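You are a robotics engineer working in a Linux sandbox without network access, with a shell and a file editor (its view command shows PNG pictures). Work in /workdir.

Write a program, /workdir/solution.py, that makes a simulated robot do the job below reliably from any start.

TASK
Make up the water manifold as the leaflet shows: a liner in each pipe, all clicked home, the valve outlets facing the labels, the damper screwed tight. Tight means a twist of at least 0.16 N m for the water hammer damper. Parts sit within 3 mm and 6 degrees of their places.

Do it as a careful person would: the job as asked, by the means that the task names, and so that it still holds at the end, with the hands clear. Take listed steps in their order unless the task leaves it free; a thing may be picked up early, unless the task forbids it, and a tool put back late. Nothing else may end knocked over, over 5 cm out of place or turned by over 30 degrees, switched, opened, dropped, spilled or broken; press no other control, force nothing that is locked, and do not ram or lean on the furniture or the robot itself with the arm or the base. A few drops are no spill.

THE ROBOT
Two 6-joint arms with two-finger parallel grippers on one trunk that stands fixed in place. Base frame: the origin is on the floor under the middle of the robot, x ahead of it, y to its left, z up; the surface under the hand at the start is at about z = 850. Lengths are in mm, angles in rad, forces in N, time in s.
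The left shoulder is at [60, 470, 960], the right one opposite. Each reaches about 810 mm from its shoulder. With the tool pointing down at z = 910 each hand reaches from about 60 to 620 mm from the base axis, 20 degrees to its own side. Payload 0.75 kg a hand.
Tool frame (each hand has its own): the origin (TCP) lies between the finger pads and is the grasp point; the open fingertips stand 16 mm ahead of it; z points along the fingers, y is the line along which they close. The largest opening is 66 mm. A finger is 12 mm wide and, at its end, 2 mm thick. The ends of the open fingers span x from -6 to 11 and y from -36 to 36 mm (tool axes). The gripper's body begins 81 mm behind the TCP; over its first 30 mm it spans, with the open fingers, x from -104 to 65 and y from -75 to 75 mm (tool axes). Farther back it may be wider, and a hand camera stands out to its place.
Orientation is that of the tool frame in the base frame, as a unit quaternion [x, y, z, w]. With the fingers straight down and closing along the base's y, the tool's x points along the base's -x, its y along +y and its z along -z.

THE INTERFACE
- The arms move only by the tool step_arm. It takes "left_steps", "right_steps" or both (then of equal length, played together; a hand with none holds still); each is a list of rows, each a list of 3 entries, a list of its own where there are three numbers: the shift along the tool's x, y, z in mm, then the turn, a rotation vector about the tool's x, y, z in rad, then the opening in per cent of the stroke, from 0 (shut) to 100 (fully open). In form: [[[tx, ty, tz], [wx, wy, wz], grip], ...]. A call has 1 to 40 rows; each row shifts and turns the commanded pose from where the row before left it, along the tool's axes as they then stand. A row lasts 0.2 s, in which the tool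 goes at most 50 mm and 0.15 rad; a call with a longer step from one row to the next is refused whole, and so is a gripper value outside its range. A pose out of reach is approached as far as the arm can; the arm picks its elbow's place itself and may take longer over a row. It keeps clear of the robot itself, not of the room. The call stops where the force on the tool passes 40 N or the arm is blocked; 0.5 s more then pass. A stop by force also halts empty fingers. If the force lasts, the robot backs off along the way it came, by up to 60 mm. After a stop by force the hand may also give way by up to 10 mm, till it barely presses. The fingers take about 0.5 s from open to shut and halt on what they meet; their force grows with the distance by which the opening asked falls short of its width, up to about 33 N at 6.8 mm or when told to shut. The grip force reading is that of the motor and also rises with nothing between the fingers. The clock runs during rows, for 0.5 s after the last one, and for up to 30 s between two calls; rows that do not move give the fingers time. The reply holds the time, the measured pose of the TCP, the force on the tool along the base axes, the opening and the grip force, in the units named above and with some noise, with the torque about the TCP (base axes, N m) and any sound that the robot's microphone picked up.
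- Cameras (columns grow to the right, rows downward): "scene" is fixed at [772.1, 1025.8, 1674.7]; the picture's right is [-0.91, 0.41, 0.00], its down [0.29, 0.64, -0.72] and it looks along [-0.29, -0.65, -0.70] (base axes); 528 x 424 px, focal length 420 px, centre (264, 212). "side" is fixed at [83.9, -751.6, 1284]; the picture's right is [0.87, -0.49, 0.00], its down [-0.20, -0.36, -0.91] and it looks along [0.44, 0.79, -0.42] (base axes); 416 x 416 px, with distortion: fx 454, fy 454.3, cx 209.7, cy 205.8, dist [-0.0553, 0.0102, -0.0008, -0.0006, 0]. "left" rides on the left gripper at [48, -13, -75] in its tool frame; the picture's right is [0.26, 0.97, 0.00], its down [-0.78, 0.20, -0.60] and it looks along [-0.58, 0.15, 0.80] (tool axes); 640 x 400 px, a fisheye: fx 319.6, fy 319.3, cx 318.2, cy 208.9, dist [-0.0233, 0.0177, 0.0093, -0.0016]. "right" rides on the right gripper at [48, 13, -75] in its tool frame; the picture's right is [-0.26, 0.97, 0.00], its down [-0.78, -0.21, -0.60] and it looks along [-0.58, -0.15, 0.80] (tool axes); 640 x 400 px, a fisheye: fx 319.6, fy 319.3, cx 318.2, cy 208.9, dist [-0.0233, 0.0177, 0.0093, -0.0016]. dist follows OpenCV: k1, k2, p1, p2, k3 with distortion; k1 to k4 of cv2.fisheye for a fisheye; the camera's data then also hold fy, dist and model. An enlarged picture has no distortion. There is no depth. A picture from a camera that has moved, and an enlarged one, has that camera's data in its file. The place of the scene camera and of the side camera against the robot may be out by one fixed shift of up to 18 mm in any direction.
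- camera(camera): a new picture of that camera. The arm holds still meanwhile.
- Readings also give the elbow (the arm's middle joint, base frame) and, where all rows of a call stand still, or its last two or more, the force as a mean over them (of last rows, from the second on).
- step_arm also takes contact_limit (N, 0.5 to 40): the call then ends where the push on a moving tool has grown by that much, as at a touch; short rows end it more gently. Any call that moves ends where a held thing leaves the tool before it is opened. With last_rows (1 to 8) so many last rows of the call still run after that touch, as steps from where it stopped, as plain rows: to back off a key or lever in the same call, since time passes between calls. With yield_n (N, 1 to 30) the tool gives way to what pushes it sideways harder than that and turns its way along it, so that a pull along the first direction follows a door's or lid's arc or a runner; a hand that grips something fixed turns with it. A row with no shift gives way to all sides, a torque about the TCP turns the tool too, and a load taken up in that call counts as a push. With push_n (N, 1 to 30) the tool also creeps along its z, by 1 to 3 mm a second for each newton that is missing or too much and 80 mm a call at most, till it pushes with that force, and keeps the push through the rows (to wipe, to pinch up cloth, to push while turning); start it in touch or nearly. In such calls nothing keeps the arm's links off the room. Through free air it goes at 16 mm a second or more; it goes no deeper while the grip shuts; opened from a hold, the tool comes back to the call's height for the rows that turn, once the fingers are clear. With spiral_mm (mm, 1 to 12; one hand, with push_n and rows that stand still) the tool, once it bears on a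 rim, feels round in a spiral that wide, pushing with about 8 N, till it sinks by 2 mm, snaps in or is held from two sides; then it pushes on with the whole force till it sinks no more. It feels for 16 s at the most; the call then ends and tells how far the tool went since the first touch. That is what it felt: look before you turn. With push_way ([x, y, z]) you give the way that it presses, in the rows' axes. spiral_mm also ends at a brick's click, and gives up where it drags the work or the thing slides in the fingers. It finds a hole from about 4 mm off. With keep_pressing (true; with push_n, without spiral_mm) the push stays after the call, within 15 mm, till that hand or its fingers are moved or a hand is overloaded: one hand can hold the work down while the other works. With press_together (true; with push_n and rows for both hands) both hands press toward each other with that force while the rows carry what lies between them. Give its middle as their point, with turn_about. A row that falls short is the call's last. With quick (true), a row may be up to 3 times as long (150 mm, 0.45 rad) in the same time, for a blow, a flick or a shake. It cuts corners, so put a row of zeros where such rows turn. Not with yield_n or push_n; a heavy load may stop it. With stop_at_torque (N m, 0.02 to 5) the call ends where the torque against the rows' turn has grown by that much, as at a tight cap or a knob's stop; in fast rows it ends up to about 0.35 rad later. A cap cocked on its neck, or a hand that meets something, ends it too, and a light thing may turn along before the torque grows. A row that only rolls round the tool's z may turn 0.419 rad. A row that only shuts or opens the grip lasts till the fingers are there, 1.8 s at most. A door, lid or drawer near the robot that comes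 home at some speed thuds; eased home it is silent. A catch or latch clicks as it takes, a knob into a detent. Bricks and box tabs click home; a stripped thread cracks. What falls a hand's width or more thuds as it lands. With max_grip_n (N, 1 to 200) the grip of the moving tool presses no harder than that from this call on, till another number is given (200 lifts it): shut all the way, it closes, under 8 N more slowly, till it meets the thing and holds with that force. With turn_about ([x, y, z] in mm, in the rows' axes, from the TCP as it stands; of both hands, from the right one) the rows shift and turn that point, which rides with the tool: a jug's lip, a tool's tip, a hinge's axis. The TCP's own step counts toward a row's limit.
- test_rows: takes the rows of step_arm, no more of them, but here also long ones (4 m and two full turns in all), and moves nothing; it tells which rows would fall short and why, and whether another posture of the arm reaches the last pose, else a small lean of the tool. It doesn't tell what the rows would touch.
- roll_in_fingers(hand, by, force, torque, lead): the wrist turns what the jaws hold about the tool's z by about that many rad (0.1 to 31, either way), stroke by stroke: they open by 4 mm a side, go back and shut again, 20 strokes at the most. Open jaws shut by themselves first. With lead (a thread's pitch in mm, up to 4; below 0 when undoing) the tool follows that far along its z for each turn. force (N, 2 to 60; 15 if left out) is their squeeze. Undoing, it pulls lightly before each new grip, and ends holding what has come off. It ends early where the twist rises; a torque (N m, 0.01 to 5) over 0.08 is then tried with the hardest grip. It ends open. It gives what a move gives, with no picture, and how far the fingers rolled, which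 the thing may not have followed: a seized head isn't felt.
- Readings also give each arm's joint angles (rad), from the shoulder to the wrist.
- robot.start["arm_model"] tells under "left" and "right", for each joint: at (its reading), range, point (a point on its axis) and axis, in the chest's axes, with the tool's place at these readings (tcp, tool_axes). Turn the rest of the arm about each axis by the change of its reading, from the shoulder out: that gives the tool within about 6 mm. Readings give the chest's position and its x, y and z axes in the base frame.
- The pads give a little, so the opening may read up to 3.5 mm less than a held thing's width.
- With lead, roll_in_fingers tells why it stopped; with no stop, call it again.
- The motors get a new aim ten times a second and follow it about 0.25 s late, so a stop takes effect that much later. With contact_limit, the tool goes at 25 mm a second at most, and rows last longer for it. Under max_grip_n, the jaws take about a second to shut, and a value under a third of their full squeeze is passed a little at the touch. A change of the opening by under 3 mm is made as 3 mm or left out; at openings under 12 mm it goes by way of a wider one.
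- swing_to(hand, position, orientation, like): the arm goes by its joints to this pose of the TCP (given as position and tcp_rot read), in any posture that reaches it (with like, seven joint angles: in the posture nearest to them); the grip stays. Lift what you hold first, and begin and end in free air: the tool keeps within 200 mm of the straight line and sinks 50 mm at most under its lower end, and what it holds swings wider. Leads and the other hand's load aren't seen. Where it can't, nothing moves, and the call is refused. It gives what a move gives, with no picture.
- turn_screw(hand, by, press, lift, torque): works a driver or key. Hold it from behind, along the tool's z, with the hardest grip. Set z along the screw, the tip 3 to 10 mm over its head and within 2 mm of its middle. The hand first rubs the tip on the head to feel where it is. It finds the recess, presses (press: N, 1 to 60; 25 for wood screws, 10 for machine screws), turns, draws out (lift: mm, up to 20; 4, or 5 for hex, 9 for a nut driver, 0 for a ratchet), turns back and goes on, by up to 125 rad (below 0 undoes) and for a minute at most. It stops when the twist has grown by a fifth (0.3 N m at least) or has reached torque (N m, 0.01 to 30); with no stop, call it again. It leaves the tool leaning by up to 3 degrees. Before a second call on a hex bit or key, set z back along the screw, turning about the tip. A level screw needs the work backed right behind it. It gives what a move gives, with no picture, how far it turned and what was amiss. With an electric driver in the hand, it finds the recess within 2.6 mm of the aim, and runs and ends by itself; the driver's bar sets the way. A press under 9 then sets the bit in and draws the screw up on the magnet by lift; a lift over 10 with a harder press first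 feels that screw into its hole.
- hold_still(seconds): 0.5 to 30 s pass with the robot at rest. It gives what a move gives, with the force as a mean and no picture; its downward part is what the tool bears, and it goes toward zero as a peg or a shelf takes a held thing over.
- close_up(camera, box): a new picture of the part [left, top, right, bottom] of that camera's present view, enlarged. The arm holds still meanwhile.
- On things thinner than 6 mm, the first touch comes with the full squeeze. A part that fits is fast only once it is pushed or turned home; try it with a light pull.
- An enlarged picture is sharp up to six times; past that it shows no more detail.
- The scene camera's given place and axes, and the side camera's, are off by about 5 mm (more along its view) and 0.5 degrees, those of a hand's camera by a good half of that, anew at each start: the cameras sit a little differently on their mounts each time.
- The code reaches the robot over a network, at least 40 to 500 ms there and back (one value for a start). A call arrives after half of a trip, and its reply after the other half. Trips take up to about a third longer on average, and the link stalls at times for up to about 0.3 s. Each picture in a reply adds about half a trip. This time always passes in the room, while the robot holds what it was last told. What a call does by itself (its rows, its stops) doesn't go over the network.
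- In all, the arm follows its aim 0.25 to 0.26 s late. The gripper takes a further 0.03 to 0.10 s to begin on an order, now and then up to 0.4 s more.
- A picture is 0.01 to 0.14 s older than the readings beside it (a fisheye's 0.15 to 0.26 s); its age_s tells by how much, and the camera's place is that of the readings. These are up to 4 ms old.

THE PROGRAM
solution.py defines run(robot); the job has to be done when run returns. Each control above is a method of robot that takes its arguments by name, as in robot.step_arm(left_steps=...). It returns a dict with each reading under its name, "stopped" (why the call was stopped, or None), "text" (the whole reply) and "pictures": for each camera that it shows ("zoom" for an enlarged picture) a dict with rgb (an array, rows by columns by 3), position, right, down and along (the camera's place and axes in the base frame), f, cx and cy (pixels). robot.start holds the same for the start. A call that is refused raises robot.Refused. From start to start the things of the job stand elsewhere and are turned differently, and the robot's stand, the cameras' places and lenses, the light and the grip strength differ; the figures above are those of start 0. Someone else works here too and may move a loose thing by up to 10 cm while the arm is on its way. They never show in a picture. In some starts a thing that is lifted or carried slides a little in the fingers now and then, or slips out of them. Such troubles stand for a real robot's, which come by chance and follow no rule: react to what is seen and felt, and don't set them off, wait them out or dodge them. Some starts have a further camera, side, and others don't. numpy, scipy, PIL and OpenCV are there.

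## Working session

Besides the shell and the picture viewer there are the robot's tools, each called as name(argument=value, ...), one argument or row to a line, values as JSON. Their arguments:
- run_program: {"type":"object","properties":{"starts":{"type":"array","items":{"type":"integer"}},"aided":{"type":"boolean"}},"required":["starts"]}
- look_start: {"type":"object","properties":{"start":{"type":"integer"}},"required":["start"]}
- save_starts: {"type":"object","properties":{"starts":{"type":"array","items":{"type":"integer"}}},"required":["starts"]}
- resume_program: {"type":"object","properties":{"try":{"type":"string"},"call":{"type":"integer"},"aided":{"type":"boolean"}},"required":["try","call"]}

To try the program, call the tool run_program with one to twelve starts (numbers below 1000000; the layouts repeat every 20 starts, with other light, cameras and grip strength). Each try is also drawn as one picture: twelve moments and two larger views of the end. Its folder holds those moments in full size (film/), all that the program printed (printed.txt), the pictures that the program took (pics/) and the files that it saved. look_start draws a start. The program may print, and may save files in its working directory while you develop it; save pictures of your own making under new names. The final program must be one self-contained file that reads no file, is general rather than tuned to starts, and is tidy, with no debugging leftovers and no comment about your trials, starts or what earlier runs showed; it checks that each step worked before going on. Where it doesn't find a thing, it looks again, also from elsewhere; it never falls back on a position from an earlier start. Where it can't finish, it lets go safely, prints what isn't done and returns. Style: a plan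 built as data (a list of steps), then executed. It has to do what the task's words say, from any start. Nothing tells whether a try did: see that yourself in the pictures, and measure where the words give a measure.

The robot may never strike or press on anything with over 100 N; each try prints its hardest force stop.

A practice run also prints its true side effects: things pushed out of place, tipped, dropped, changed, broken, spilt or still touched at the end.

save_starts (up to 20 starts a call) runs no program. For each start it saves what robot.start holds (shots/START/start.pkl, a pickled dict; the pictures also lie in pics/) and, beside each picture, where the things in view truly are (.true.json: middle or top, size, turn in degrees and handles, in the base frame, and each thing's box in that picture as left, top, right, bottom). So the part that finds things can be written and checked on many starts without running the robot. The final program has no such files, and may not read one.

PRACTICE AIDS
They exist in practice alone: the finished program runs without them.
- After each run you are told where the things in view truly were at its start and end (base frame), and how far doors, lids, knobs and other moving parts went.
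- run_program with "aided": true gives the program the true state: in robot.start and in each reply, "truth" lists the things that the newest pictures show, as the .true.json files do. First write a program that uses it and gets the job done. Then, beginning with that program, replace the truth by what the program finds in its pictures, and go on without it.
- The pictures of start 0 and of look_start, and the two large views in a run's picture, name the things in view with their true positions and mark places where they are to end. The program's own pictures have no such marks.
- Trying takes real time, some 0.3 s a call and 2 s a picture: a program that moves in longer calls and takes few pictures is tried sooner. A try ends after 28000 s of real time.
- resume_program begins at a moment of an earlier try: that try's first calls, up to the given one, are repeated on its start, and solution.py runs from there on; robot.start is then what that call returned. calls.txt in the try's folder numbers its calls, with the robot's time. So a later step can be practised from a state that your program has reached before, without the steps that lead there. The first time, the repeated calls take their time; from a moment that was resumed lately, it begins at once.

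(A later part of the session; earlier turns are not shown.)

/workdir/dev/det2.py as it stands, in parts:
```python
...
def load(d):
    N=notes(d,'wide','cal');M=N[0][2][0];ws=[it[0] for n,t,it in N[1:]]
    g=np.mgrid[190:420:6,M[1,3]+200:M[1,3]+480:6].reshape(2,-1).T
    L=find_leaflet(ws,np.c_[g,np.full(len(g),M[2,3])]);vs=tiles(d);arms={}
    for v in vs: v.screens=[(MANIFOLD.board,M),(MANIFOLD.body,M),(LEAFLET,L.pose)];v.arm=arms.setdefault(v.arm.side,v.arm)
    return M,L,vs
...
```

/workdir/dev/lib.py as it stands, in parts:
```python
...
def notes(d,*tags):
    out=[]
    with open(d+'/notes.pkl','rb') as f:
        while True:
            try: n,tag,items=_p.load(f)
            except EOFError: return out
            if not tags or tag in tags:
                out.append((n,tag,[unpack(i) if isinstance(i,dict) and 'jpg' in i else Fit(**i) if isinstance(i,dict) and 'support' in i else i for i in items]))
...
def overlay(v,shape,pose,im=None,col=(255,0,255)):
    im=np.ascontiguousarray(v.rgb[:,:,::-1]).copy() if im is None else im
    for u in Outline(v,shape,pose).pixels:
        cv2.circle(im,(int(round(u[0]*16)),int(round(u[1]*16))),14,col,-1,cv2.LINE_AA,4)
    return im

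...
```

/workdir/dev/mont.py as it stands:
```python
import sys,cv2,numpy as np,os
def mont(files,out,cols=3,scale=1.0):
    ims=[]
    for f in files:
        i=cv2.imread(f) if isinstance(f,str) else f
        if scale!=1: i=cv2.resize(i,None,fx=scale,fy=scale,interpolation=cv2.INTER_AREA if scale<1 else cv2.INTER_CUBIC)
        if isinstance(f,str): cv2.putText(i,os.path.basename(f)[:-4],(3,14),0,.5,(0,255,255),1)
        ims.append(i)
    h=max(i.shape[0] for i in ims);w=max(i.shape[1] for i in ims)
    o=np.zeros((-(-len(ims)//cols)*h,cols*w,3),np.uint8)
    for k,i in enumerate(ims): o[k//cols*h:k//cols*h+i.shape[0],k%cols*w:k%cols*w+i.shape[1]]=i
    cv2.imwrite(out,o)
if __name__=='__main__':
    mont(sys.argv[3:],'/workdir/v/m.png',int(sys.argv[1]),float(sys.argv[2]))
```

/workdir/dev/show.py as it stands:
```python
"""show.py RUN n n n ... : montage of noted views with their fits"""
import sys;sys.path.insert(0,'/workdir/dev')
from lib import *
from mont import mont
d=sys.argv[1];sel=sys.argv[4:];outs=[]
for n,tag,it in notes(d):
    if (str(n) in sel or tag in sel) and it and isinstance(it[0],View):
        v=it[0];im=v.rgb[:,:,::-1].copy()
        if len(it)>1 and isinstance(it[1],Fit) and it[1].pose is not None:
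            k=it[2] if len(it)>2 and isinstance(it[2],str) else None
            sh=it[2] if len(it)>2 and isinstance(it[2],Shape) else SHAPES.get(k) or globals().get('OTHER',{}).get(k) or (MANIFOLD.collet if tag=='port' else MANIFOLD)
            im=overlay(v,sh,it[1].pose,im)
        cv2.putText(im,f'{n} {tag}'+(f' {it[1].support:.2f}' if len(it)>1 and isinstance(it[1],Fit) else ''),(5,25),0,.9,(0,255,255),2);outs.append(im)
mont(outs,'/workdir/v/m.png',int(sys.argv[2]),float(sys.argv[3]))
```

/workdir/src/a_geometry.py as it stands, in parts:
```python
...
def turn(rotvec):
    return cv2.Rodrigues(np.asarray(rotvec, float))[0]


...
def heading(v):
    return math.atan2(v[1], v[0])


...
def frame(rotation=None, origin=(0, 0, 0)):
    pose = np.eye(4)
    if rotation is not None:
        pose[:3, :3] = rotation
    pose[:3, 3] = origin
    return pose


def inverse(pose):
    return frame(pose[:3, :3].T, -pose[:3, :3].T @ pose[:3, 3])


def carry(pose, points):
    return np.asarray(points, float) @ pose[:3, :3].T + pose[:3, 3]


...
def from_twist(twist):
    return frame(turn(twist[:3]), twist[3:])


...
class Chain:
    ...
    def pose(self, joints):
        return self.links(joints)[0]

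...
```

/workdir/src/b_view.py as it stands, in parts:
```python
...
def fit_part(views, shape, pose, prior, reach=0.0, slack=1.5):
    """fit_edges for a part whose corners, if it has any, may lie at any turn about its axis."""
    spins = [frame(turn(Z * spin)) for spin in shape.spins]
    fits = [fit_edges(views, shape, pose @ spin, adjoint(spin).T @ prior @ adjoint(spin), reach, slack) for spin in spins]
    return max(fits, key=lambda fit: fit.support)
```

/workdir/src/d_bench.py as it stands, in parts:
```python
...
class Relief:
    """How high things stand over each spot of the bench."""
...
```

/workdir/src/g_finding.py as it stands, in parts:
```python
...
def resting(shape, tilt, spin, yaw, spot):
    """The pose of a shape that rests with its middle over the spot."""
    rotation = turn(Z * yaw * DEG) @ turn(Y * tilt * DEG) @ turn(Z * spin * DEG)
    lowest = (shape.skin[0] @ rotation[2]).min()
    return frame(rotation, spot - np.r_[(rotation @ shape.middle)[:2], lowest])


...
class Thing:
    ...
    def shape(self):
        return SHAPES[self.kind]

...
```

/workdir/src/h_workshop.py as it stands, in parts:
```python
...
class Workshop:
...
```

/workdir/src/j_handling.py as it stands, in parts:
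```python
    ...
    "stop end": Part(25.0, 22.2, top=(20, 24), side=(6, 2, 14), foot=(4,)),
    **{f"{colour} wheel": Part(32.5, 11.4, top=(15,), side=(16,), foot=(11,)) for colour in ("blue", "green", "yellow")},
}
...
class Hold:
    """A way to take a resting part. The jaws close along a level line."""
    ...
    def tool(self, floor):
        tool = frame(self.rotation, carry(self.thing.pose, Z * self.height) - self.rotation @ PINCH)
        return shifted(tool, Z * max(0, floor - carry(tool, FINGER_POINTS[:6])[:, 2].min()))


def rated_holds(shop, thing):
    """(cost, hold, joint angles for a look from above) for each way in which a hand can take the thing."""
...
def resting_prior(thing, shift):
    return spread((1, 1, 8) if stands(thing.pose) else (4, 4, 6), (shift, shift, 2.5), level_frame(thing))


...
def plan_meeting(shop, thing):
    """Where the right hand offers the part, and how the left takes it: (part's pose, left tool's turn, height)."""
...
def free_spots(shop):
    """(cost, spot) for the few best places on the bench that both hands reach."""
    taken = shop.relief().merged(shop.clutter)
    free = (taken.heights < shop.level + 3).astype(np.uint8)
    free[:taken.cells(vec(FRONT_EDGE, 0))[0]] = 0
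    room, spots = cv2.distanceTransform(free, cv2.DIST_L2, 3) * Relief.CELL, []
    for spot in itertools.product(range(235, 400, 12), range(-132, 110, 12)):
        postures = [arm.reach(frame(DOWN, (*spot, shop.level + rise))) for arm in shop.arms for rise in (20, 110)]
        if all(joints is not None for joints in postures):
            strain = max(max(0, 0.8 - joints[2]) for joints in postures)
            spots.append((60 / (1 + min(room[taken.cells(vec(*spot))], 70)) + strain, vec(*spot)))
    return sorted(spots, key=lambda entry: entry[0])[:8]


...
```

```bash
cd /workdir && mkdir -p /tmp/w && cat > dev/t_meet.py <<'E'
import sys,pickle,time,os;sys.path.insert(0,'/workdir/dev');os.chdir('/tmp/w')
import lib
from lib import *
class R: start=pickle.load(open('/workdir/shots/0/start.pkl','rb'))
shop=Workshop(R);shop.manifold=frame(None,(320,100,850));shop.clutter=Relief(850)
lib.note=lambda tag,*a:print('   ',tag,*a)
for kind,tilt,spin in (('valve',90,86),('valve',90,180),('damper',90,0),('pipe stub',90,0),('liner',86,0),('stop end',90,0),('blue wheel',90,0),('blue wheel',180,0),('liner',180,0),('stop end',180,0),('long pipe',90,0)):
    t=Thing(kind,resting(SHAPES[kind],tilt,spin,30,vec(350,-250,850)))
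    for yaw in (0,math.pi) if tilt<180 else (0,):
        P=PARTS[kind];h=Hold(t,shop.right,yaw,0,(P.side if tilt<180 else P.foot)[0]);T=h.tool(850)
        t.seat=inverse(T)@t.pose;shop.right.readings['right_opening']=P.width-2
        t0=time.time();print(kind,tilt,spin,'camera to top' if T[:3,0]@t.pose[:3,2]>0 else 'camera to foot',end='');m=plan_meeting(shop,t)
        if m is None: print('  NONE')
print(time.time()-t0)
t0=time.time();print(free_spots(shop),time.time()-t0)
t=Thing('liner',frame(None,(410,156,850)));t0=time.time();r=list(rated_holds(shop,t));print(len(r),time.time()-t0)
E
python3 dev/t_meet.py
```

```text
valve 90 86 camera to foot    meeting 4 507 6.366729072310093 ((330, -70, 1010), 110, 60, 90)
valve 90 86 camera to top    meeting 4 461 5.683397895918233 ((330, -70, 1010), 110, 60, 90)
valve 90 180 camera to foot    meeting 2 256 6.3694379419553595 ((330, -70, 1010), 110, 60, 90)
valve 90 180 camera to top    meeting 4 457 5.665043730234312 ((330, -70, 1010), 110, 60, 90)
damper 90 0 camera to foot    meeting 4 489 4.7482834513946965 ((330, -70, 1010), 110, 60, 0)
damper 90 0 camera to top    meeting 4 436 4.73427763745336 ((330, -70, 1010), 110, 60, 0)
pipe stub 90 0 camera to foot    meeting 4 518 4.8450419523386765 ((330, -70, 1010), 110, 60, 270)
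pipe stub 90 0 camera to top    meeting 4 456 4.677471885753075 ((330, -70, 1010), 110, 60, 0)
liner 86 0 camera to foot    meeting 2 247 7.022652779019614 ((330, -70, 1010), 90, 60, 270)
liner 86 0 camera to top    meeting 5 550 6.319836807329269 ((330, -70, 1010), 110, 60, 0)
stop end 90 0 camera to foot    meeting 2 253 7.113235356687328 ((330, -70, 1010), 110, 60, 0)
stop end 90 0 camera to top    meeting 4 440 6.530043267424357 ((330, -70, 1010), 110, 60, 0)
blue wheel 90 0 camera to foot  NONE
blue wheel 90 0 camera to top  NONE
blue wheel 180 0 camera to foot    meeting 2 243 5.672160276994449 ((330, -70, 1010), 90, 0, 90)
liner 180 0 camera to foot    meeting 8 959 6.059322627276432 ((330, -70, 1010), 90, 0, 90)
stop end 180 0 camera to foot    meeting 6 723 5.922560574855535 ((330, -70, 1010), 90, 0, 90)
long pipe 90 0 camera to foot    meeting 4 399 4.683195352708513 ((330, -70, 1010), 110, 60, 0)
long pipe 90 0 camera to top    meeting 4 340 4.677330588672286 ((330, -70, 1010), 110, 60, 0)
0.7472240924835205
[(np.float32(2.1629417), array([235., -36.])), (np.float32(2.1629417), array([235., -24.])), (np.float32(2.1629417), array([235., -12.])), (np.float32(2.1629417), array([235.,   0.])), (np.float32(2.1629417), array([235.,  12.])), (np.float32(2.1629417), array([235.,  24.])), (np.float32(2.1629417), array([235.,  36.])), (np.float64(2.2046014528532307), array([235., -48.]))] 0.29187655448913574
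314 0.46628665924072266
```

```bash
cd /workdir && sed -i 's/top=(15,), side=(16,), foot=(11,)/top=(15, 20), side=(9,), foot=(11,)/; s/range(235, 400, 12), range(-132, 110, 12)/range(246, 400, 12), range(-132, 110, 12)/; s/for rise in (20, 110)\]/for rise in (20, 90)]/' src/j_handling.py && python3 dev/t_meet.py | grep "wheel\|float"
```

```text
blue wheel 90 0 camera to foot    meeting 2 253 6.997072512040482 ((330, -70, 1010), 110, 60, 0)
blue wheel 90 0 camera to top    meeting 4 451 6.167876490129466 ((330, -70, 1010), 110, 60, 0)
blue wheel 180 0 camera to foot    meeting 4 488 5.672160276994449 ((330, -70, 1010), 90, 0, 90)
[(np.float64(2.396352100385222), array([390.,   0.])), (np.float64(3.128651614446601), array([246., -72.])), (np.float32(3.2985156), array([246., -36.])), (np.float32(3.2985156), array([246., -24.])), (np.float32(3.2985156), array([246., -12.])), (np.float32(3.2985156), array([246.,   0.])), (np.float32(3.2985156), array([246.,  12.])), (np.float32(3.2985156), array([246.,  24.]))] 0.2819392681121826
```

run_program(
  starts=[0,9],
  aided=true,
)

```text
start 0: the program ran to its end; ended at 1493 s after 1233 calls; force stops 3, the hardest at 42 N; side effects: none; picture: runs/022_start0/film.png
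truly, at the start (base frame, mm): brass manifold middle [319.0, 145.0, 887.0], turned -95.0 degrees; pipe liner middle [410.0, 156.0, 863.0], turned 29.0 degrees; pipe liner middle [405.0, 259.0, 863.0], turned -145.0 degrees; pipe liner middle [503.0, 159.0, 863.0], turned -51.0 degrees; pipe liner middle [464.0, 165.0, 863.0], turned 20.0 degrees; short pipe middle [352.0, 403.0, 898.0], turned -90.0 degrees; appliance valve middle [409.0, -61.0, 862.0], turned 99.0 degrees; blue handwheel middle [414.0, 95.0, 861.0], turned 179.0 degrees; long pipe middle [396.0, 403.0, 920.0], turned -90.0 degrees; appliance valve middle [282.0, -184.0, 862.0], turned 71.0 degrees; green handwheel middle [320.0, -373.0, 861.0], turned -109.0 degrees; short pipe middle [308.0, 403.0, 898.0], turned -90.0 degrees; appliance valve middle [376.0, -290.0, 862.0], turned 98.0 degrees; yellow handwheel middle [304.0, -86.0, 861.0], turned 0.0 degrees; pipe stub middle [418.0, 309.0, 857.0], turned 179.0 degrees; stop end middle [387.0, -374.0, 862.0], turned 106.0 degrees
truly, at the end (base frame, mm): brass manifold middle [315.0, 145.0, 887.0], turned -94.0 degrees; pipe liner middle [410.0, 156.0, 863.0], turned 29.0 degrees; pipe liner middle [405.0, 259.0, 863.0], turned -145.0 degrees; pipe liner middle [503.0, 159.0, 863.0], turned -51.0 degrees; pipe liner middle [464.0, 165.0, 863.0], turned 20.0 degrees; short pipe middle [323.0, 145.0, 945.0], turned -108.0 degrees; appliance valve middle [409.0, -61.0, 862.0], turned 99.0 degrees; blue handwheel middle [414.0, 95.0, 861.0], turned 179.0 degrees; long pipe middle [327.0, 205.0, 967.0], turned 1.0 degrees; appliance valve middle [282.0, -184.0, 862.0], turned 71.0 degrees; green handwheel middle [320.0, -373.0, 861.0], turned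 -109.0 degrees; short pipe middle [332.0, 265.0, 945.0], turned 60.0 degrees; appliance valve middle [376.0, -290.0, 862.0], turned 98.0 degrees; yellow handwheel middle [304.0, -86.0, 861.0], turned 0.0 degrees; pipe stub middle [282.0, -42.0, 857.0], turned -87.0 degrees; stop end middle [387.0, -374.0, 862.0], turned 106.0 degrees
damper on the damper port: the damper is not where it was seen
pipe stub on the spare port: the pipe stub could not be taken by its top
pipe stub on the spare port: the pipe stub could not be taken by its top
pipe stub on the spare port: the pipe stub could not be taken by its top
pipe stub on the spare port: the pipe stub could not be taken by its top
pipe stub on the spare port: the pipe stub could not be taken by its top
pipe stub on the spare port: the jaws did not get the pipe stub
pipe stub on the spare port: the jaws did not get the pipe stub
pipe stub on the spare port: the pipe stub could not be taken by its top
stopped: 8 attempts failed
not done: pipe stub on the spare port; liner on the sink port; liner on the washer port; liner on the dishes port; liner on the spare port; stop end on the spare port; valve on the sink port; valve on the dishes port; valve on the washer port; blue wheel on the sink port; yellow wheel on the dishes port; green wheel on the washer port

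start 9: the program ran to its end; ended at 332 s after 194 calls; force stops 0; side effects: none; picture: runs/022_start9/film.png
truly, at the start (base frame, mm): brass manifold middle [335.0, 130.0, 887.0], turned -90.0 degrees; pipe liner middle [440.0, 190.0, 863.0], turned -72.0 degrees; pipe liner middle [433.0, 63.0, 863.0], turned -161.0 degrees; pipe liner middle [257.0, 188.0, 863.0], turned -77.0 degrees; pipe liner middle [353.0, 433.0, 863.0], turned 114.0 degrees; short pipe middle [352.0, 403.0, 898.0], turned -90.0 degrees; appliance valve middle [243.0, 60.0, 862.0], turned 96.0 degrees; blue handwheel middle [324.0, -103.0, 861.0], turned -13.0 degrees; long pipe middle [396.0, 403.0, 920.0], turned -90.0 degrees; appliance valve middle [412.0, -95.0, 862.0], turned -23.0 degrees; green handwheel middle [261.0, -201.0, 861.0], turned 169.0 degrees; short pipe middle [308.0, 403.0, 898.0], turned -90.0 degrees; appliance valve middle [309.0, -390.0, 862.0], turned 159.0 degrees; yellow handwheel middle [254.0, -82.0, 861.0], turned 123.0 degrees; pipe stub middle [439.0, 346.0, 857.0], turned -6.0 degrees; stop end middle [419.0, -194.0, 862.0], turned -13.0 degrees
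truly, at the end (base frame, mm): brass manifold middle [335.0, 130.0, 887.0], turned -90.0 degrees; pipe liner middle [440.0, 190.0, 863.0], turned -72.0 degrees; pipe liner middle [433.0, 63.0, 863.0], turned -161.0 degrees; pipe liner middle [257.0, 188.0, 863.0], turned -77.0 degrees; pipe liner middle [353.0, 433.0, 863.0], turned 114.0 degrees; short pipe middle [352.0, 403.0, 898.0], turned -90.0 degrees; appliance valve middle [243.0, 60.0, 862.0], turned 96.0 degrees; blue handwheel middle [324.0, -103.0, 861.0], turned -13.0 degrees; long pipe middle [396.0, 403.0, 920.0], turned -90.0 degrees; appliance valve middle [412.0, -95.0, 862.0], turned -23.0 degrees; green handwheel middle [261.0, -201.0, 861.0], turned 169.0 degrees; short pipe middle [308.0, 403.0, 898.0], turned -90.0 degrees; appliance valve middle [309.0, -390.0, 862.0], turned 159.0 degrees; yellow handwheel middle [254.0, -82.0, 861.0], turned 123.0 degrees; pipe stub middle [439.0, 346.0, 857.0], turned -6.0 degrees; stop end middle [419.0, -194.0, 862.0], turned -13.0 degrees
damper on the damper port: the damper is not where it was seen
stopped: no damper was found
not done: damper on the damper port; long pipe on the washer port; short pipe on the sink port; short pipe on the dishes port; pipe stub on the spare port; liner on the sink port; liner on the washer port; liner on the dishes port; liner on the spare port; stop end on the spare port; valve on the sink port; valve on the dishes port; valve on the washer port; blue wheel on the sink port; yellow wheel on the dishes port; green wheel on the washer port
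```

```bash
cd /workdir && grep -v " tile \| sight \| lower \| roll " runs/022_start0/notes.txt | cut -c1-230 | head -130
```

```text
1 spot view fit 0.93/536
45 leaflet fit 0.73/573 [245.93 438.28 853.81] view
46 things stop end 0.94 [ 385. -373.  863.] 89; liner 0.93 [460. 166. 864.] 0; liner 0.93 [500. 161. 864.] 0; liner 0.92 [405. 157. 864.] 0; valve 0.91 [ 276. -192.  863.] 90; valve 0.88 [ 375. -297.  863.] 90; liner 0.88 [399. 26
47 STEP damper on the damper port 139.80 cp 0 call 101
48 hold damper [ 371.44 -193.79  866.28] right side 180.00 0.00 36 3.69
49 inspect view fit 0.34/259 damper [ 2.82 -5.48 42.53  3.94  3.87  0.24]
50 TROUBLE damper on the damper port the damper is not where it was seen
53 confirm damper [ 372.   -193.41  863.03] [np.float64(0.36941120112413317)] []
55 confirm damper [ 372.   -193.41  863.03] [np.float64(0.36941120112413317), np.float64(0.4553997561053625)] [array([ 372.51, -195.35,  872.28])]
56 hold damper [ 372.51 -195.35  872.28] right side 180.00 0.00 36 3.55
57 inspect view fit 0.61/259 damper [-0.15 -0.42 41.57  6.7   3.48 -0.22]
58 second view fit 0.66/506 damper [ 0.34  0.49 -0.03  0.92 -0.61 -0.66]
59 take damper 30.80 32.00 [2.5, 1.3, 6.9]
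60 seat view fit 0.73/219 damper [-103.2    38.87 -103.66  -34.05    0.79    7.7 ] [-0.8  -2.16  0.97] [1.   0.01 0.01]
61 meeting 4 408 4.74 ((330, -70, 1010), 130, 60, 30)
62 seat view fit 0.79/217 damper [-103.72   37.31 -103.95  -34.85   -1.37    8.67] [0.28 0.95 1.7 ] [ 1.    0.01 -0.01]
63 taker view fit 0.65/150 damper [ 1.05 -2.32 -0.02  3.35  2.04  0.01]
64 taker view fit 0.60/310 damper [ 2.68  0.01 -0.   -0.01  3.22  0.02]
65 take damper 30.80 33.20 [1.0, -2.5, 2.0]
66 seat view fit 0.94/160 damper [  74.54 -163.75   -0.41    1.68   -0.02   72.  ] [ 5.7   0.66 -2.96] [-0.09 -0.02 -1.  ]
67 yaw 90.00 -0.50
68 seat view fit 0.93/159 damper [  73.44 -158.89   -1.67    7.38    0.64   69.03] [-0.94  0.63  0.38] [-0.09 -0.02 -1.  ]
69 target view fit 0.79/104  [ 0.01  0.02  0.   -0.39 -0.37  0.7 ]
100 tighten 0.01 0.33 0.05
101 tighten 0.04 0.30 0.05
102 tighten 0.04 0.32 0.05
103 tighten 0.05 0.37 0.05
104 tighten 0.04 0.34 0.05
105 base view fit 0.94/272 [-0.11 -0.24 -0.47 -1.88 -0.07 -1.11]
106 fitted view fit 0.96/169  damper [ 0.18  0.49 46.99 -0.22  0.2   0.61] [0.94, 0.96, 0.55, 0.51] True
107 STEP long pipe on the washer port 349.20 cp 1 call 221
108 hold long pipe [391.46 404.75 919.98] left top 270.00 25.00 113 1.45
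109 inspect view fit 0.95/275 long pipe [ 1.22 -0.65 -1.01  0.6   3.08  0.8 ]
110 second view fit 0.83/549 long pipe [-0.04  0.07  0.08 -0.15 -0.14 -1.1 ]
111 take long pipe 13.60 33.00 [-0.2, -0.1, 4.2]
112 seat view fit 0.97/206 long pipe [112.85 115.15  25.08 -44.93  -1.75 109.91] [-0.7   2.01 -2.05] [ 0.43 -0.01 -0.9 ]
113 yaw 0.00 0.22
114 seat view fit 0.95/205 long pipe [112.11 113.87  24.52 -45.64   0.25 107.86] [-0.32  1.39  0.06] [ 0.43 -0.01 -0.9 ]
115 target view fit 0.71/58  [-0.   -0.    0.    0.26  0.    0.33]
131 press [  1.47   0.02 -20.74] [3.4, -4.5, 14.2] 0
132 press [  5.21   1.96 -21.22] [2.5, -4.0, 19.0] 0
133 press [  7.86   3.18 -21.78] [1.3, -3.1, 23.9] 0
134 press [  6.55   3.07 -22.69] [-3.2, -1.5, 28.7] 1
135 base view fit 0.93/415 [-0.04 -0.08  1.03 -1.17 -0.68  0.37]
136 fitted view fit 0.98/292  long pipe [ 0.08  0.07  0.01 -0.19  0.1   0.03] [0.98, 0.98, 0.7, 0.69] True
137 STEP short pipe on the sink port 398.00 cp 2 call 265
138 hold short pipe [303.9  404.96 897.98] left top 225.00 25.00 69 1.59
139 inspect view fit 0.98/189 short pipe [ 0.03 -0.58 -0.91 -2.94  1.78  0.86]
140 second view fit 0.78/376 short pipe [ 0.03 -0.02 -0.03 -0.02 -0.05 -1.49]
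141 take short pipe 14.00 32.70 [-0.3, 2.4, -0.3]
142 seat view fit 0.76/198 short pipe [154.59  65.23  32.11 -25.04   2.77  69.63] [-2.99 -1.96  2.86] [ 0.42 -0.   -0.91]
143 yaw 15.00 0.19
144 seat view fit 0.95/178 short pipe [153.9   64.93  33.61 -28.03   0.81  72.49] [ 1.76  1.84 -5.16] [ 0.42 -0.03 -0.91]
145 target view fit 0.68/67  [ 0.03  0.02 -0.    0.04  1.12  0.23]
159 press [  1.69   1.31 -20.74] [1.2, -0.6, 10.5] 0
160 press [  2.12   2.28 -21.08] [-0.8, -2.2, 18.4] 0
161 press [  2.57   2.59 -22.05] [-5.0, -3.1, 20.9] 1
162 base view fit 0.91/290 [-0.06 -0.07 -0.01  0.16  1.    0.48]
163 fitted view fit 0.98/204  short pipe [ 0.11  0.38  0.01 -0.21 -0.12  0.02] [0.98, 0.98, 0.56, 0.56] True
164 STEP short pipe on the dishes port 451.10 cp 3 call 308
165 hold short pipe [346.98 405.1  897.98] left top 285.00 25.00 69 1.63
166 inspect view fit 0.95/201 short pipe [ 0.32  0.49  0.06 -6.76  4.18  2.38]
167 second view fit 0.78/388 short pipe [-0.37 -0.18  0.16  0.1  -0.38 -2.56]
168 take short pipe 13.20 32.90 [3.0, -1.8, 0.1]
169 seat view fit 0.94/156 short pipe [ 96.97 125.72  21.75 -28.26   0.65  68.77] [ 0.46 -0.04 -1.21] [ 0.43 -0.02 -0.9 ]
170 yaw 270.00 0.36
171 seat view fit 0.91/153 short pipe [ 96.68 125.06  20.14 -27.81   0.62  67.56] [ 0.35 -1.12 -0.04] [ 0.42 -0.01 -0.91]
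172 target view fit 0.74/65  [ 0.02 -0.04  0.   -1.39  1.16  0.31]
192 press [ -0.06  -1.09 -21.37] [2.5, -0.9, 12.7] 0
193 press [ -0.43  -1.86 -21.61] [1.6, 0.4, 17.5] 0
194 press [ -0.57  -3.95 -22.11] [1.2, 2.3, 23.6] 0
195 press [ -0.66  -4.45 -22.33] [-0.9, 7.1, 26.7] 0
196 press [ -1.33  -3.7  -23.85] [-1.6, 11.0, 28.1] 1
197 base view fit 0.87/314 [ 0.27 -0.13  0.15 -0.8   0.13  0.18]
198 fitted view fit 0.99/205  short pipe [ 0.52  0.35  0.01 -0.07  0.1   0.17] [0.99, 0.98, 0.56, 0.56] True
199 STEP pipe stub on the spare port 503.60 cp 4 call 357
200 hold pipe stub [414.71 309.78 857.78] left side 180.00 0.00 42 9.76
201 inspect view fit 0.91/237 pipe stub [-0.13 -0.54 -0.    1.51  1.19 -0.58]
202 marks 0.38467193 4.463345
203 second view fit 0.89/480 pipe stub [-0.07 -0.42 -0.01 -0.77  0.02  0.24]
204 take pipe stub 14.00 32.90 [-4.6, 2.0, 13.3]
205 seat view fit 0.96/150 pipe stub [-128.06    0.17 -126.44  -40.45   -1.13    9.71] [ 0.11 -0.15 -0.39] [ 1.    0.01 -0.  ]
206 set down pipe stub left 0 [270. -48.] 20.00 4.95
207 seat view fit 0.93/151 pipe stub [-127.31   -0.3  -126.8   -40.34   -1.28    9.32] [0.68 1.88 0.28] [ 1.    0.   -0.01]
222 hold pipe stub [271.24 -51.68 857.88] right side 180.00 0.00 50 5.64
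223 inspect view fit 0.93/237 pipe stub [ 0.11 -0.51  0.    4.32  0.98 -0.55]
224 marks 0.30939388 4.236782
225 second view fit 0.86/476 pipe stub [ 0.12 -0.84  0.   -0.86  0.14  0.34]
226 take pipe stub 12.80 32.90 [-2.0, -5.4, 15.6]
227 seat view fit 0.94/138 pipe stub [-128.17    1.38 -125.52  -47.93    1.37   11.57] [-1.17 -2.08 -1.2 ] [ 1.    0.02 -0.01]
228 set down pipe stub right 0 [270. -48.] 20.00 3.55
229 seat view fit 0.94/138 pipe stub [-126.52    0.25 -125.7   -49.11   -0.71   10.37] [-0.45  0.23 -0.11] [ 1.    0.02 -0.  ]
236 hold pipe stub [271.17 -47.07 857.85] right side 180.00 0.00 50 5.05
237 inspect view fit 0.93/236 pipe stub [-0.3  -0.44  0.    4.08  1.16 -0.49]
238 marks 0.34432268 4.024044
239 second view fit 0.90/477 pipe stub [ 0.07 -0.59  0.01 -0.72  0.05  0.28]
240 take pipe stub 13.60 32.60 [0.8, -0.3, 16.2]
241 seat view fit 0.93/146 pipe stub [-127.97    1.27 -125.82  -47.2     0.79   11.53] [-0.4   0.   -0.83] [ 1.   -0.01 -0.01]
242 set down pipe stub right 0 [270. -48.] 20.00 4.08
243 seat view fit 0.93/143 pipe stub [-127.73    1.61 -126.27  -47.61    0.79   10.7 ] [-0.31 -0.25 -0.1 ] [ 1.   -0.01 -0.01]
251 hold pipe stub [272.17 -45.77 858.06] right side 180.00 0.00 50 5.13
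252 inspect view fit 0.93/236 pipe stub [ 0.42 -0.84  0.    4.84  0.25 -0.23]
253 marks 0.6611624 4.184571
254 second view fit 0.91/476 pipe stub [ 0.07 -0.28  0.   -0.67  0.05  0.27]
255 take pipe stub 13.60 33.40 [-3.9, -11.5, 21.0]
256 seat view fit 0.93/146 pipe stub [-128.25    1.32 -126.1   -47.87    0.5    12.15] [ 0.04 -0.22 -0.71] [ 1.   -0.01 -0.02]
257 set down pipe stub right 0 [270. -48.] 20.00 4.10
258 seat view fit 0.94/147 pipe stub [-128.26    1.53 -126.1   -47.83    0.28   11.44] [ 0.33  0.35 -0.21] [ 1.   -0.01 -0.02]
268 TROUBLE pipe stub on the spare port the pipe stub could not be taken by its top
269 hold pipe stub [270.9  -46.43 857.98] right side 180.00 0.00 50 5.11
270 inspect view fit 0.93/237 pipe stub [ 0.35 -0.66  0.    4.44  0.26 -0.54]
271 marks 0.7429433 4.338303
272 second view fit 0.84/477 pipe stub [ 0.16 -0.42 -0.   -0.43  0.3   0.27]
273 take pipe stub 13.60 33.00 [-4.5, -11.7, 27.4]
274 seat view fit 0.93/146 pipe stub [-128.45    0.36 -126.03  -47.61    0.68   12.25] [-0.28  0.41 -1.03] [ 1.   -0.01 -0.02]
275 set down pipe stub right 0 [270. -48.] 20.00 4.05
276 seat view fit 0.94/147 pipe stub [128.16  -1.08 125.89 -47.89   1.09  11.22] [ 0.22 -0.52  0.15] [ 1.   -0.01 -0.02]
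284 hold pipe stub [271.69 -46.39 858.07] right side 180.00 0.00 50 5.45
285 inspect view fit 0.93/236 pipe stub [ 0.68 -0.83  0.01  4.87  0.28 -1.26]
286 marks 0.37354374 4.377119
287 second view fit 0.87/478 pipe stub [ 0.13 -0.75  0.01 -1.14  0.07  0.41]
288 take pipe stub 13.60 33.50 [1.4, 0.7, 12.5]
289 seat view fit 0.93/147 pipe stub [128.58  -0.39 125.92 -47.74  -1.18  11.45] [-0.    1.28 -1.14] [1.   0.01 0.  ]
290 set down pipe stub right 0 [270. -48.] 20.00 4.11
291 seat view fit 0.92/147 pipe stub [-127.16   -0.64 -127.33  -47.75    0.1    10.31] [ 0.22 -0.14  0.43] [ 1.    0.01 -0.  ]
298 hold pipe stub [269.82 -47.29 857.87] right side 180.00 0.00 50 5.04
299 inspect view fit 0.93/238 pipe stub [ 0.14 -0.41  0.    4.06  0.09 -0.82]
300 marks 0.3140421 4.49567
301 second view fit 0.84/478 pipe stub [ 0.19 -0.41 -0.   -0.28  0.3   0.2 ]
302 take pipe stub 13.60 33.20 [-3.6, -10.7, 16.9]
```

```bash
cd /workdir && grep -v " tile \| sight \| lower \| roll " runs/022_start9/notes.txt | cut -c1-330 | head -30
```

```text
1 spot view fit 0.86/545
45 leaflet fit 0.69/516 [236.17 466.6  848.62] view
47 confirm long pipe [396.63 404.5  928.23] [np.float64(0.7399612769960796)] []
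49 confirm long pipe [396.63 404.5  928.23] [np.float64(0.7399612769960796), np.float64(0.7079667065526964), np.float64(0.44038164279789915)] [array([396.54, 404.3 , 919.28])]
51 confirm yellow wheel [253.56 -81.07 860.46] [np.float64(0.816173834084173)] []
53 confirm yellow wheel [253.56 -81.07 860.46] [np.float64(0.816173834084173), np.float64(0.631724594184238), np.float64(0.3099611021605235), np.float64(0.32696867254920803)] [array([253.18, -81.67, 860.92])]
54 things stop end 0.93 [ 418. -194.  862.] 89; green wheel 0.84 [ 260. -201.  861.] 0; liner 0.82 [440. 190. 863.] 0; liner 0.81 [433.  64. 863.] 0; valve 0.80 [403. -92. 862.] 90; valve 0.80 [ 315. -394.  862.] 90; blue wheel 0.76 [ 323. -103.  861.] 1; liner 0.74 [258. 189. 863.] 1; valve 0.72 [244.  52. 862.] 91; liner 0.72 
55 STEP damper on the damper port 185.00 cp 0 call 108
56 hold damper [ 397.24 -329.88  865.57] right side 180.00 0.00 36 5.59
57 inspect view fit 0.33/259 damper [-2.   -4.52 44.35  6.03  0.92 -1.51]
58 TROUBLE damper on the damper port the damper is not where it was seen
66 confirm damper [ 396.25 -329.17  865.02] [np.float64(0.49653867445741084), np.float64(0.33214098989916746)] []
68 confirm damper [ 396.25 -329.17  865.02] [np.float64(0.49653867445741084), np.float64(0.33214098989916746)] []
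```

```bash
cd /workdir && python3 dev/show.py runs/022_start0 4 0.6 49 57 58 63 64 66 68 106 && cp v/m.png v/m1.png && python3 dev/show.py runs/022_start9 4 0.6 57 65 67
```

```text
(no output)
```

View /workdir/v/m1.png

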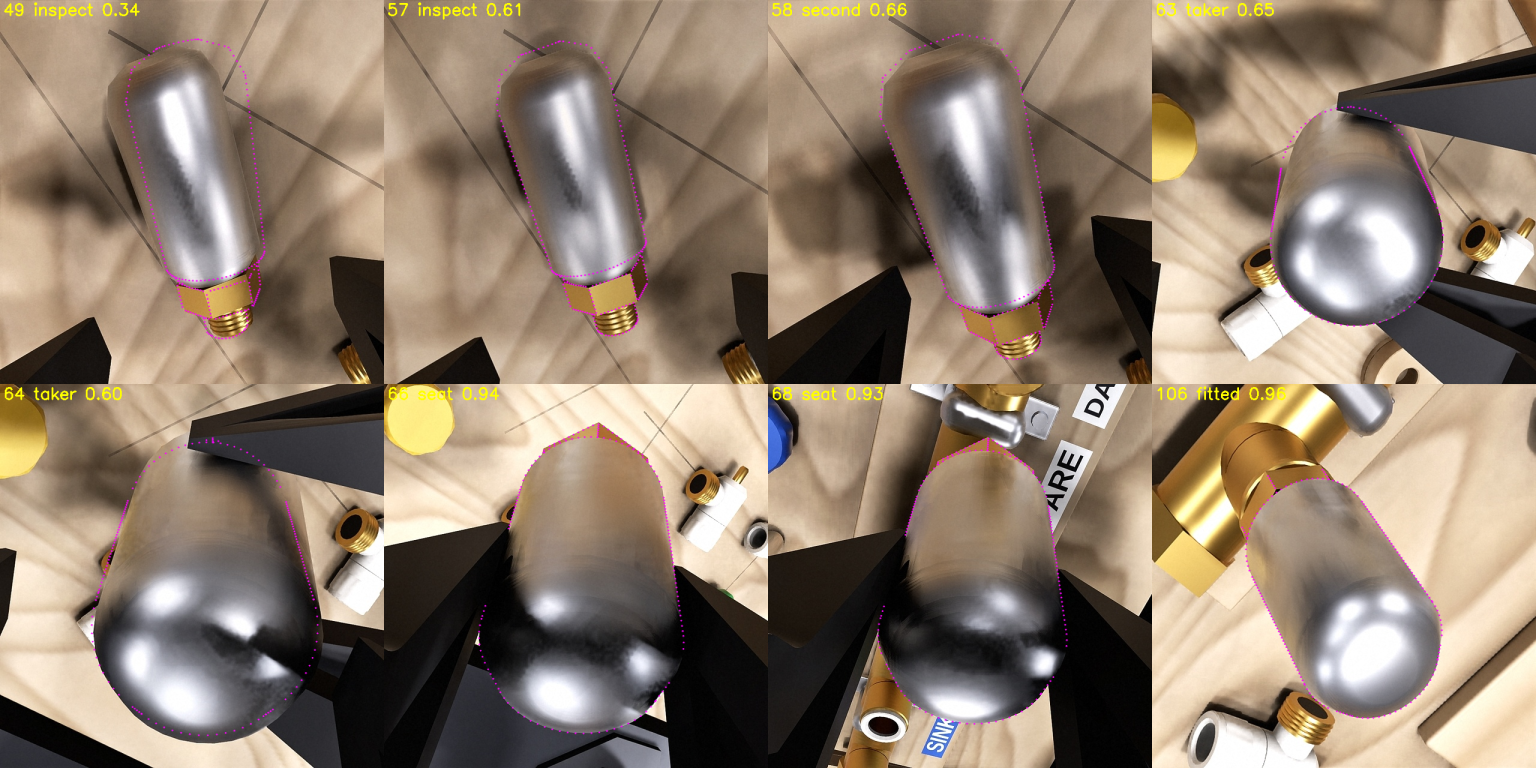

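View /workdir/v/m.png

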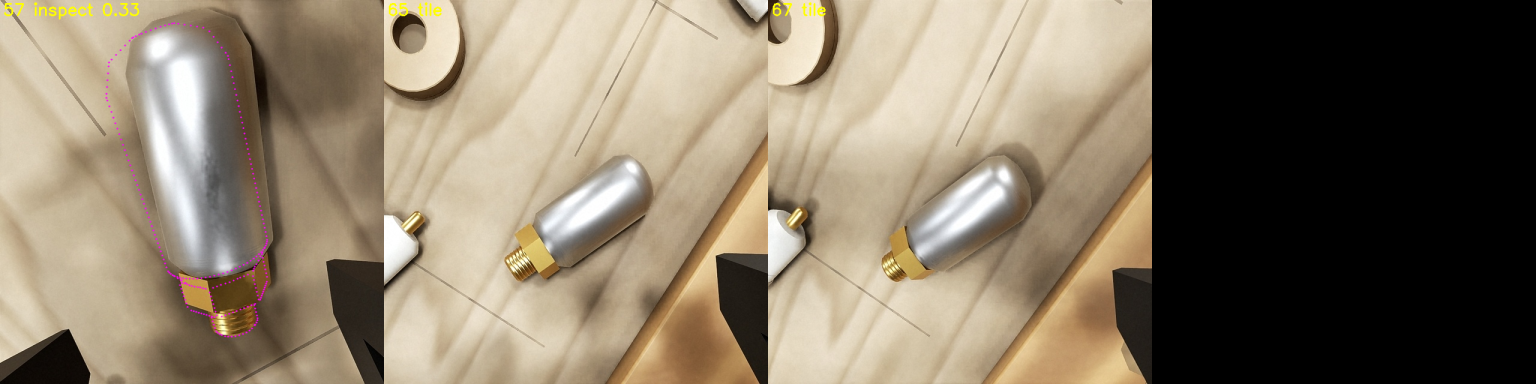

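```bash
cd /workdir && cat > dev/t_damp.py <<'E'
import sys,os;sys.path.insert(0,'/workdir/dev')
from det import *
def start_of(fit,t): return fit.pose@inverse(from_twist(t/[57.3,57.3,57.3,1,1,1]))
cases=[(it[0],start_of(it[1],it[3])) for d in ('runs/022_start0','runs/022_start9') for n,t,it in notes(d,'inspect') if it[2]=='damper']
ims=[]
for steel in ((vec(-0.1,-0.3,-0.6),.6),(vec(-0.3,-0.1,-0.2),.3),(vec(-.3,0,0),0.01)):
    MATERIALS['steel']=steel
    for v,p in cases:
        th=Thing('damper',p);out=[];best=None
        for d in (-14,-7,0,7,14):
            q=frame(None,th.middle)@frame(turn(Z*d*DEG))@frame(None,-th.middle)@p
            f=fit_part([v],th.shape,q,resting_prior(Thing('damper',q),6),10);out.append(f'{f.support:.2f}@{heading(f.pose[:3,2])/DEG:.1f}')
            if best is None or f.support>best.support: best=f
        print(steel[1],out,carry(best.pose,th.shape.middle));ims.append(overlay(v,th.shape,best.pose))
mont(ims,'/workdir/v/m.png',3,.6)
E
python3 dev/t_damp.py;  grep " confirm \| tile " runs/022_start9/notes.txt | tail -42 | head -12
```

```text
0.6 ['0.30@-57.2', '0.35@-50.5', '0.36@-49.2', '0.55@-43.4', '0.45@-41.9'] [ 375.09 -192.71  866.4 ]
0.6 ['0.37@-51.0', '0.36@-49.9', '0.60@-44.1', '0.46@-42.3', '0.38@-40.7'] [ 374.82 -192.92  866.35]
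0.6 ['0.49@59.3', '0.49@59.3', '0.37@68.8', '0.41@69.6', '0.35@75.5'] [ 400.08 -332.35  865.26]
0.3 ['0.29@-58.0', '0.36@-50.8', '0.66@-43.8', '0.53@-42.2', '0.52@-42.0'] [ 373.6  -191.34  863.54]
0.3 ['0.35@-50.9', '0.40@-48.1', '0.59@-44.2', '0.58@-43.2', '0.38@-39.7'] [ 374.97 -193.22  867.08]
0.3 ['0.56@60.1', '0.53@60.0', '0.48@61.1', '0.41@71.7', '0.37@75.2'] [ 400.33 -331.57  865.99]
0.01 ['0.31@-60.3', '0.40@-49.1', '0.71@-43.8', '0.51@-41.4', '0.46@-40.3'] [ 373.55 -191.29  863.5 ]
0.01 ['0.41@-51.4', '0.40@-49.7', '0.60@-44.2', '0.42@-39.9', '0.40@-38.5'] [ 375.02 -193.34  867.36]
0.01 ['0.59@59.8', '0.59@59.8', '0.51@61.2', '0.44@71.7', '0.36@80.7'] [ 400.35 -331.55  863.84]
53 confirm yellow wheel [253.56 -81.07 860.46] [np.float64(0.816173834084173), np.float64(0.631724594184238), np.float64(0.3099611021605235), np.float64(0.32696867254920803)] [array([253.18, -81.67, 860.92])]
59 tile view [ 397.24 -329.88  857.57]
60 tile view [ 380.   -379.8   857.57]
61 tile view [ 380.   -259.8   857.57]
62 tile view [ 500.   -379.8   857.57]
63 tile view [ 500.   -259.8   857.57]
64 tile view [ 260.   -379.8   857.57]
65 tile view [ 396.25 -329.17  865.02]
66 confirm damper [ 396.25 -329.17  865.02] [np.float64(0.49653867445741084), np.float64(0.33214098989916746)] []
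67 tile view [ 396.25 -329.17  865.02]
68 confirm damper [ 396.25 -329.17  865.02] [np.float64(0.49653867445741084), np.float64(0.33214098989916746)] []
69 tile view [ 260.   -259.8   857.57]
```

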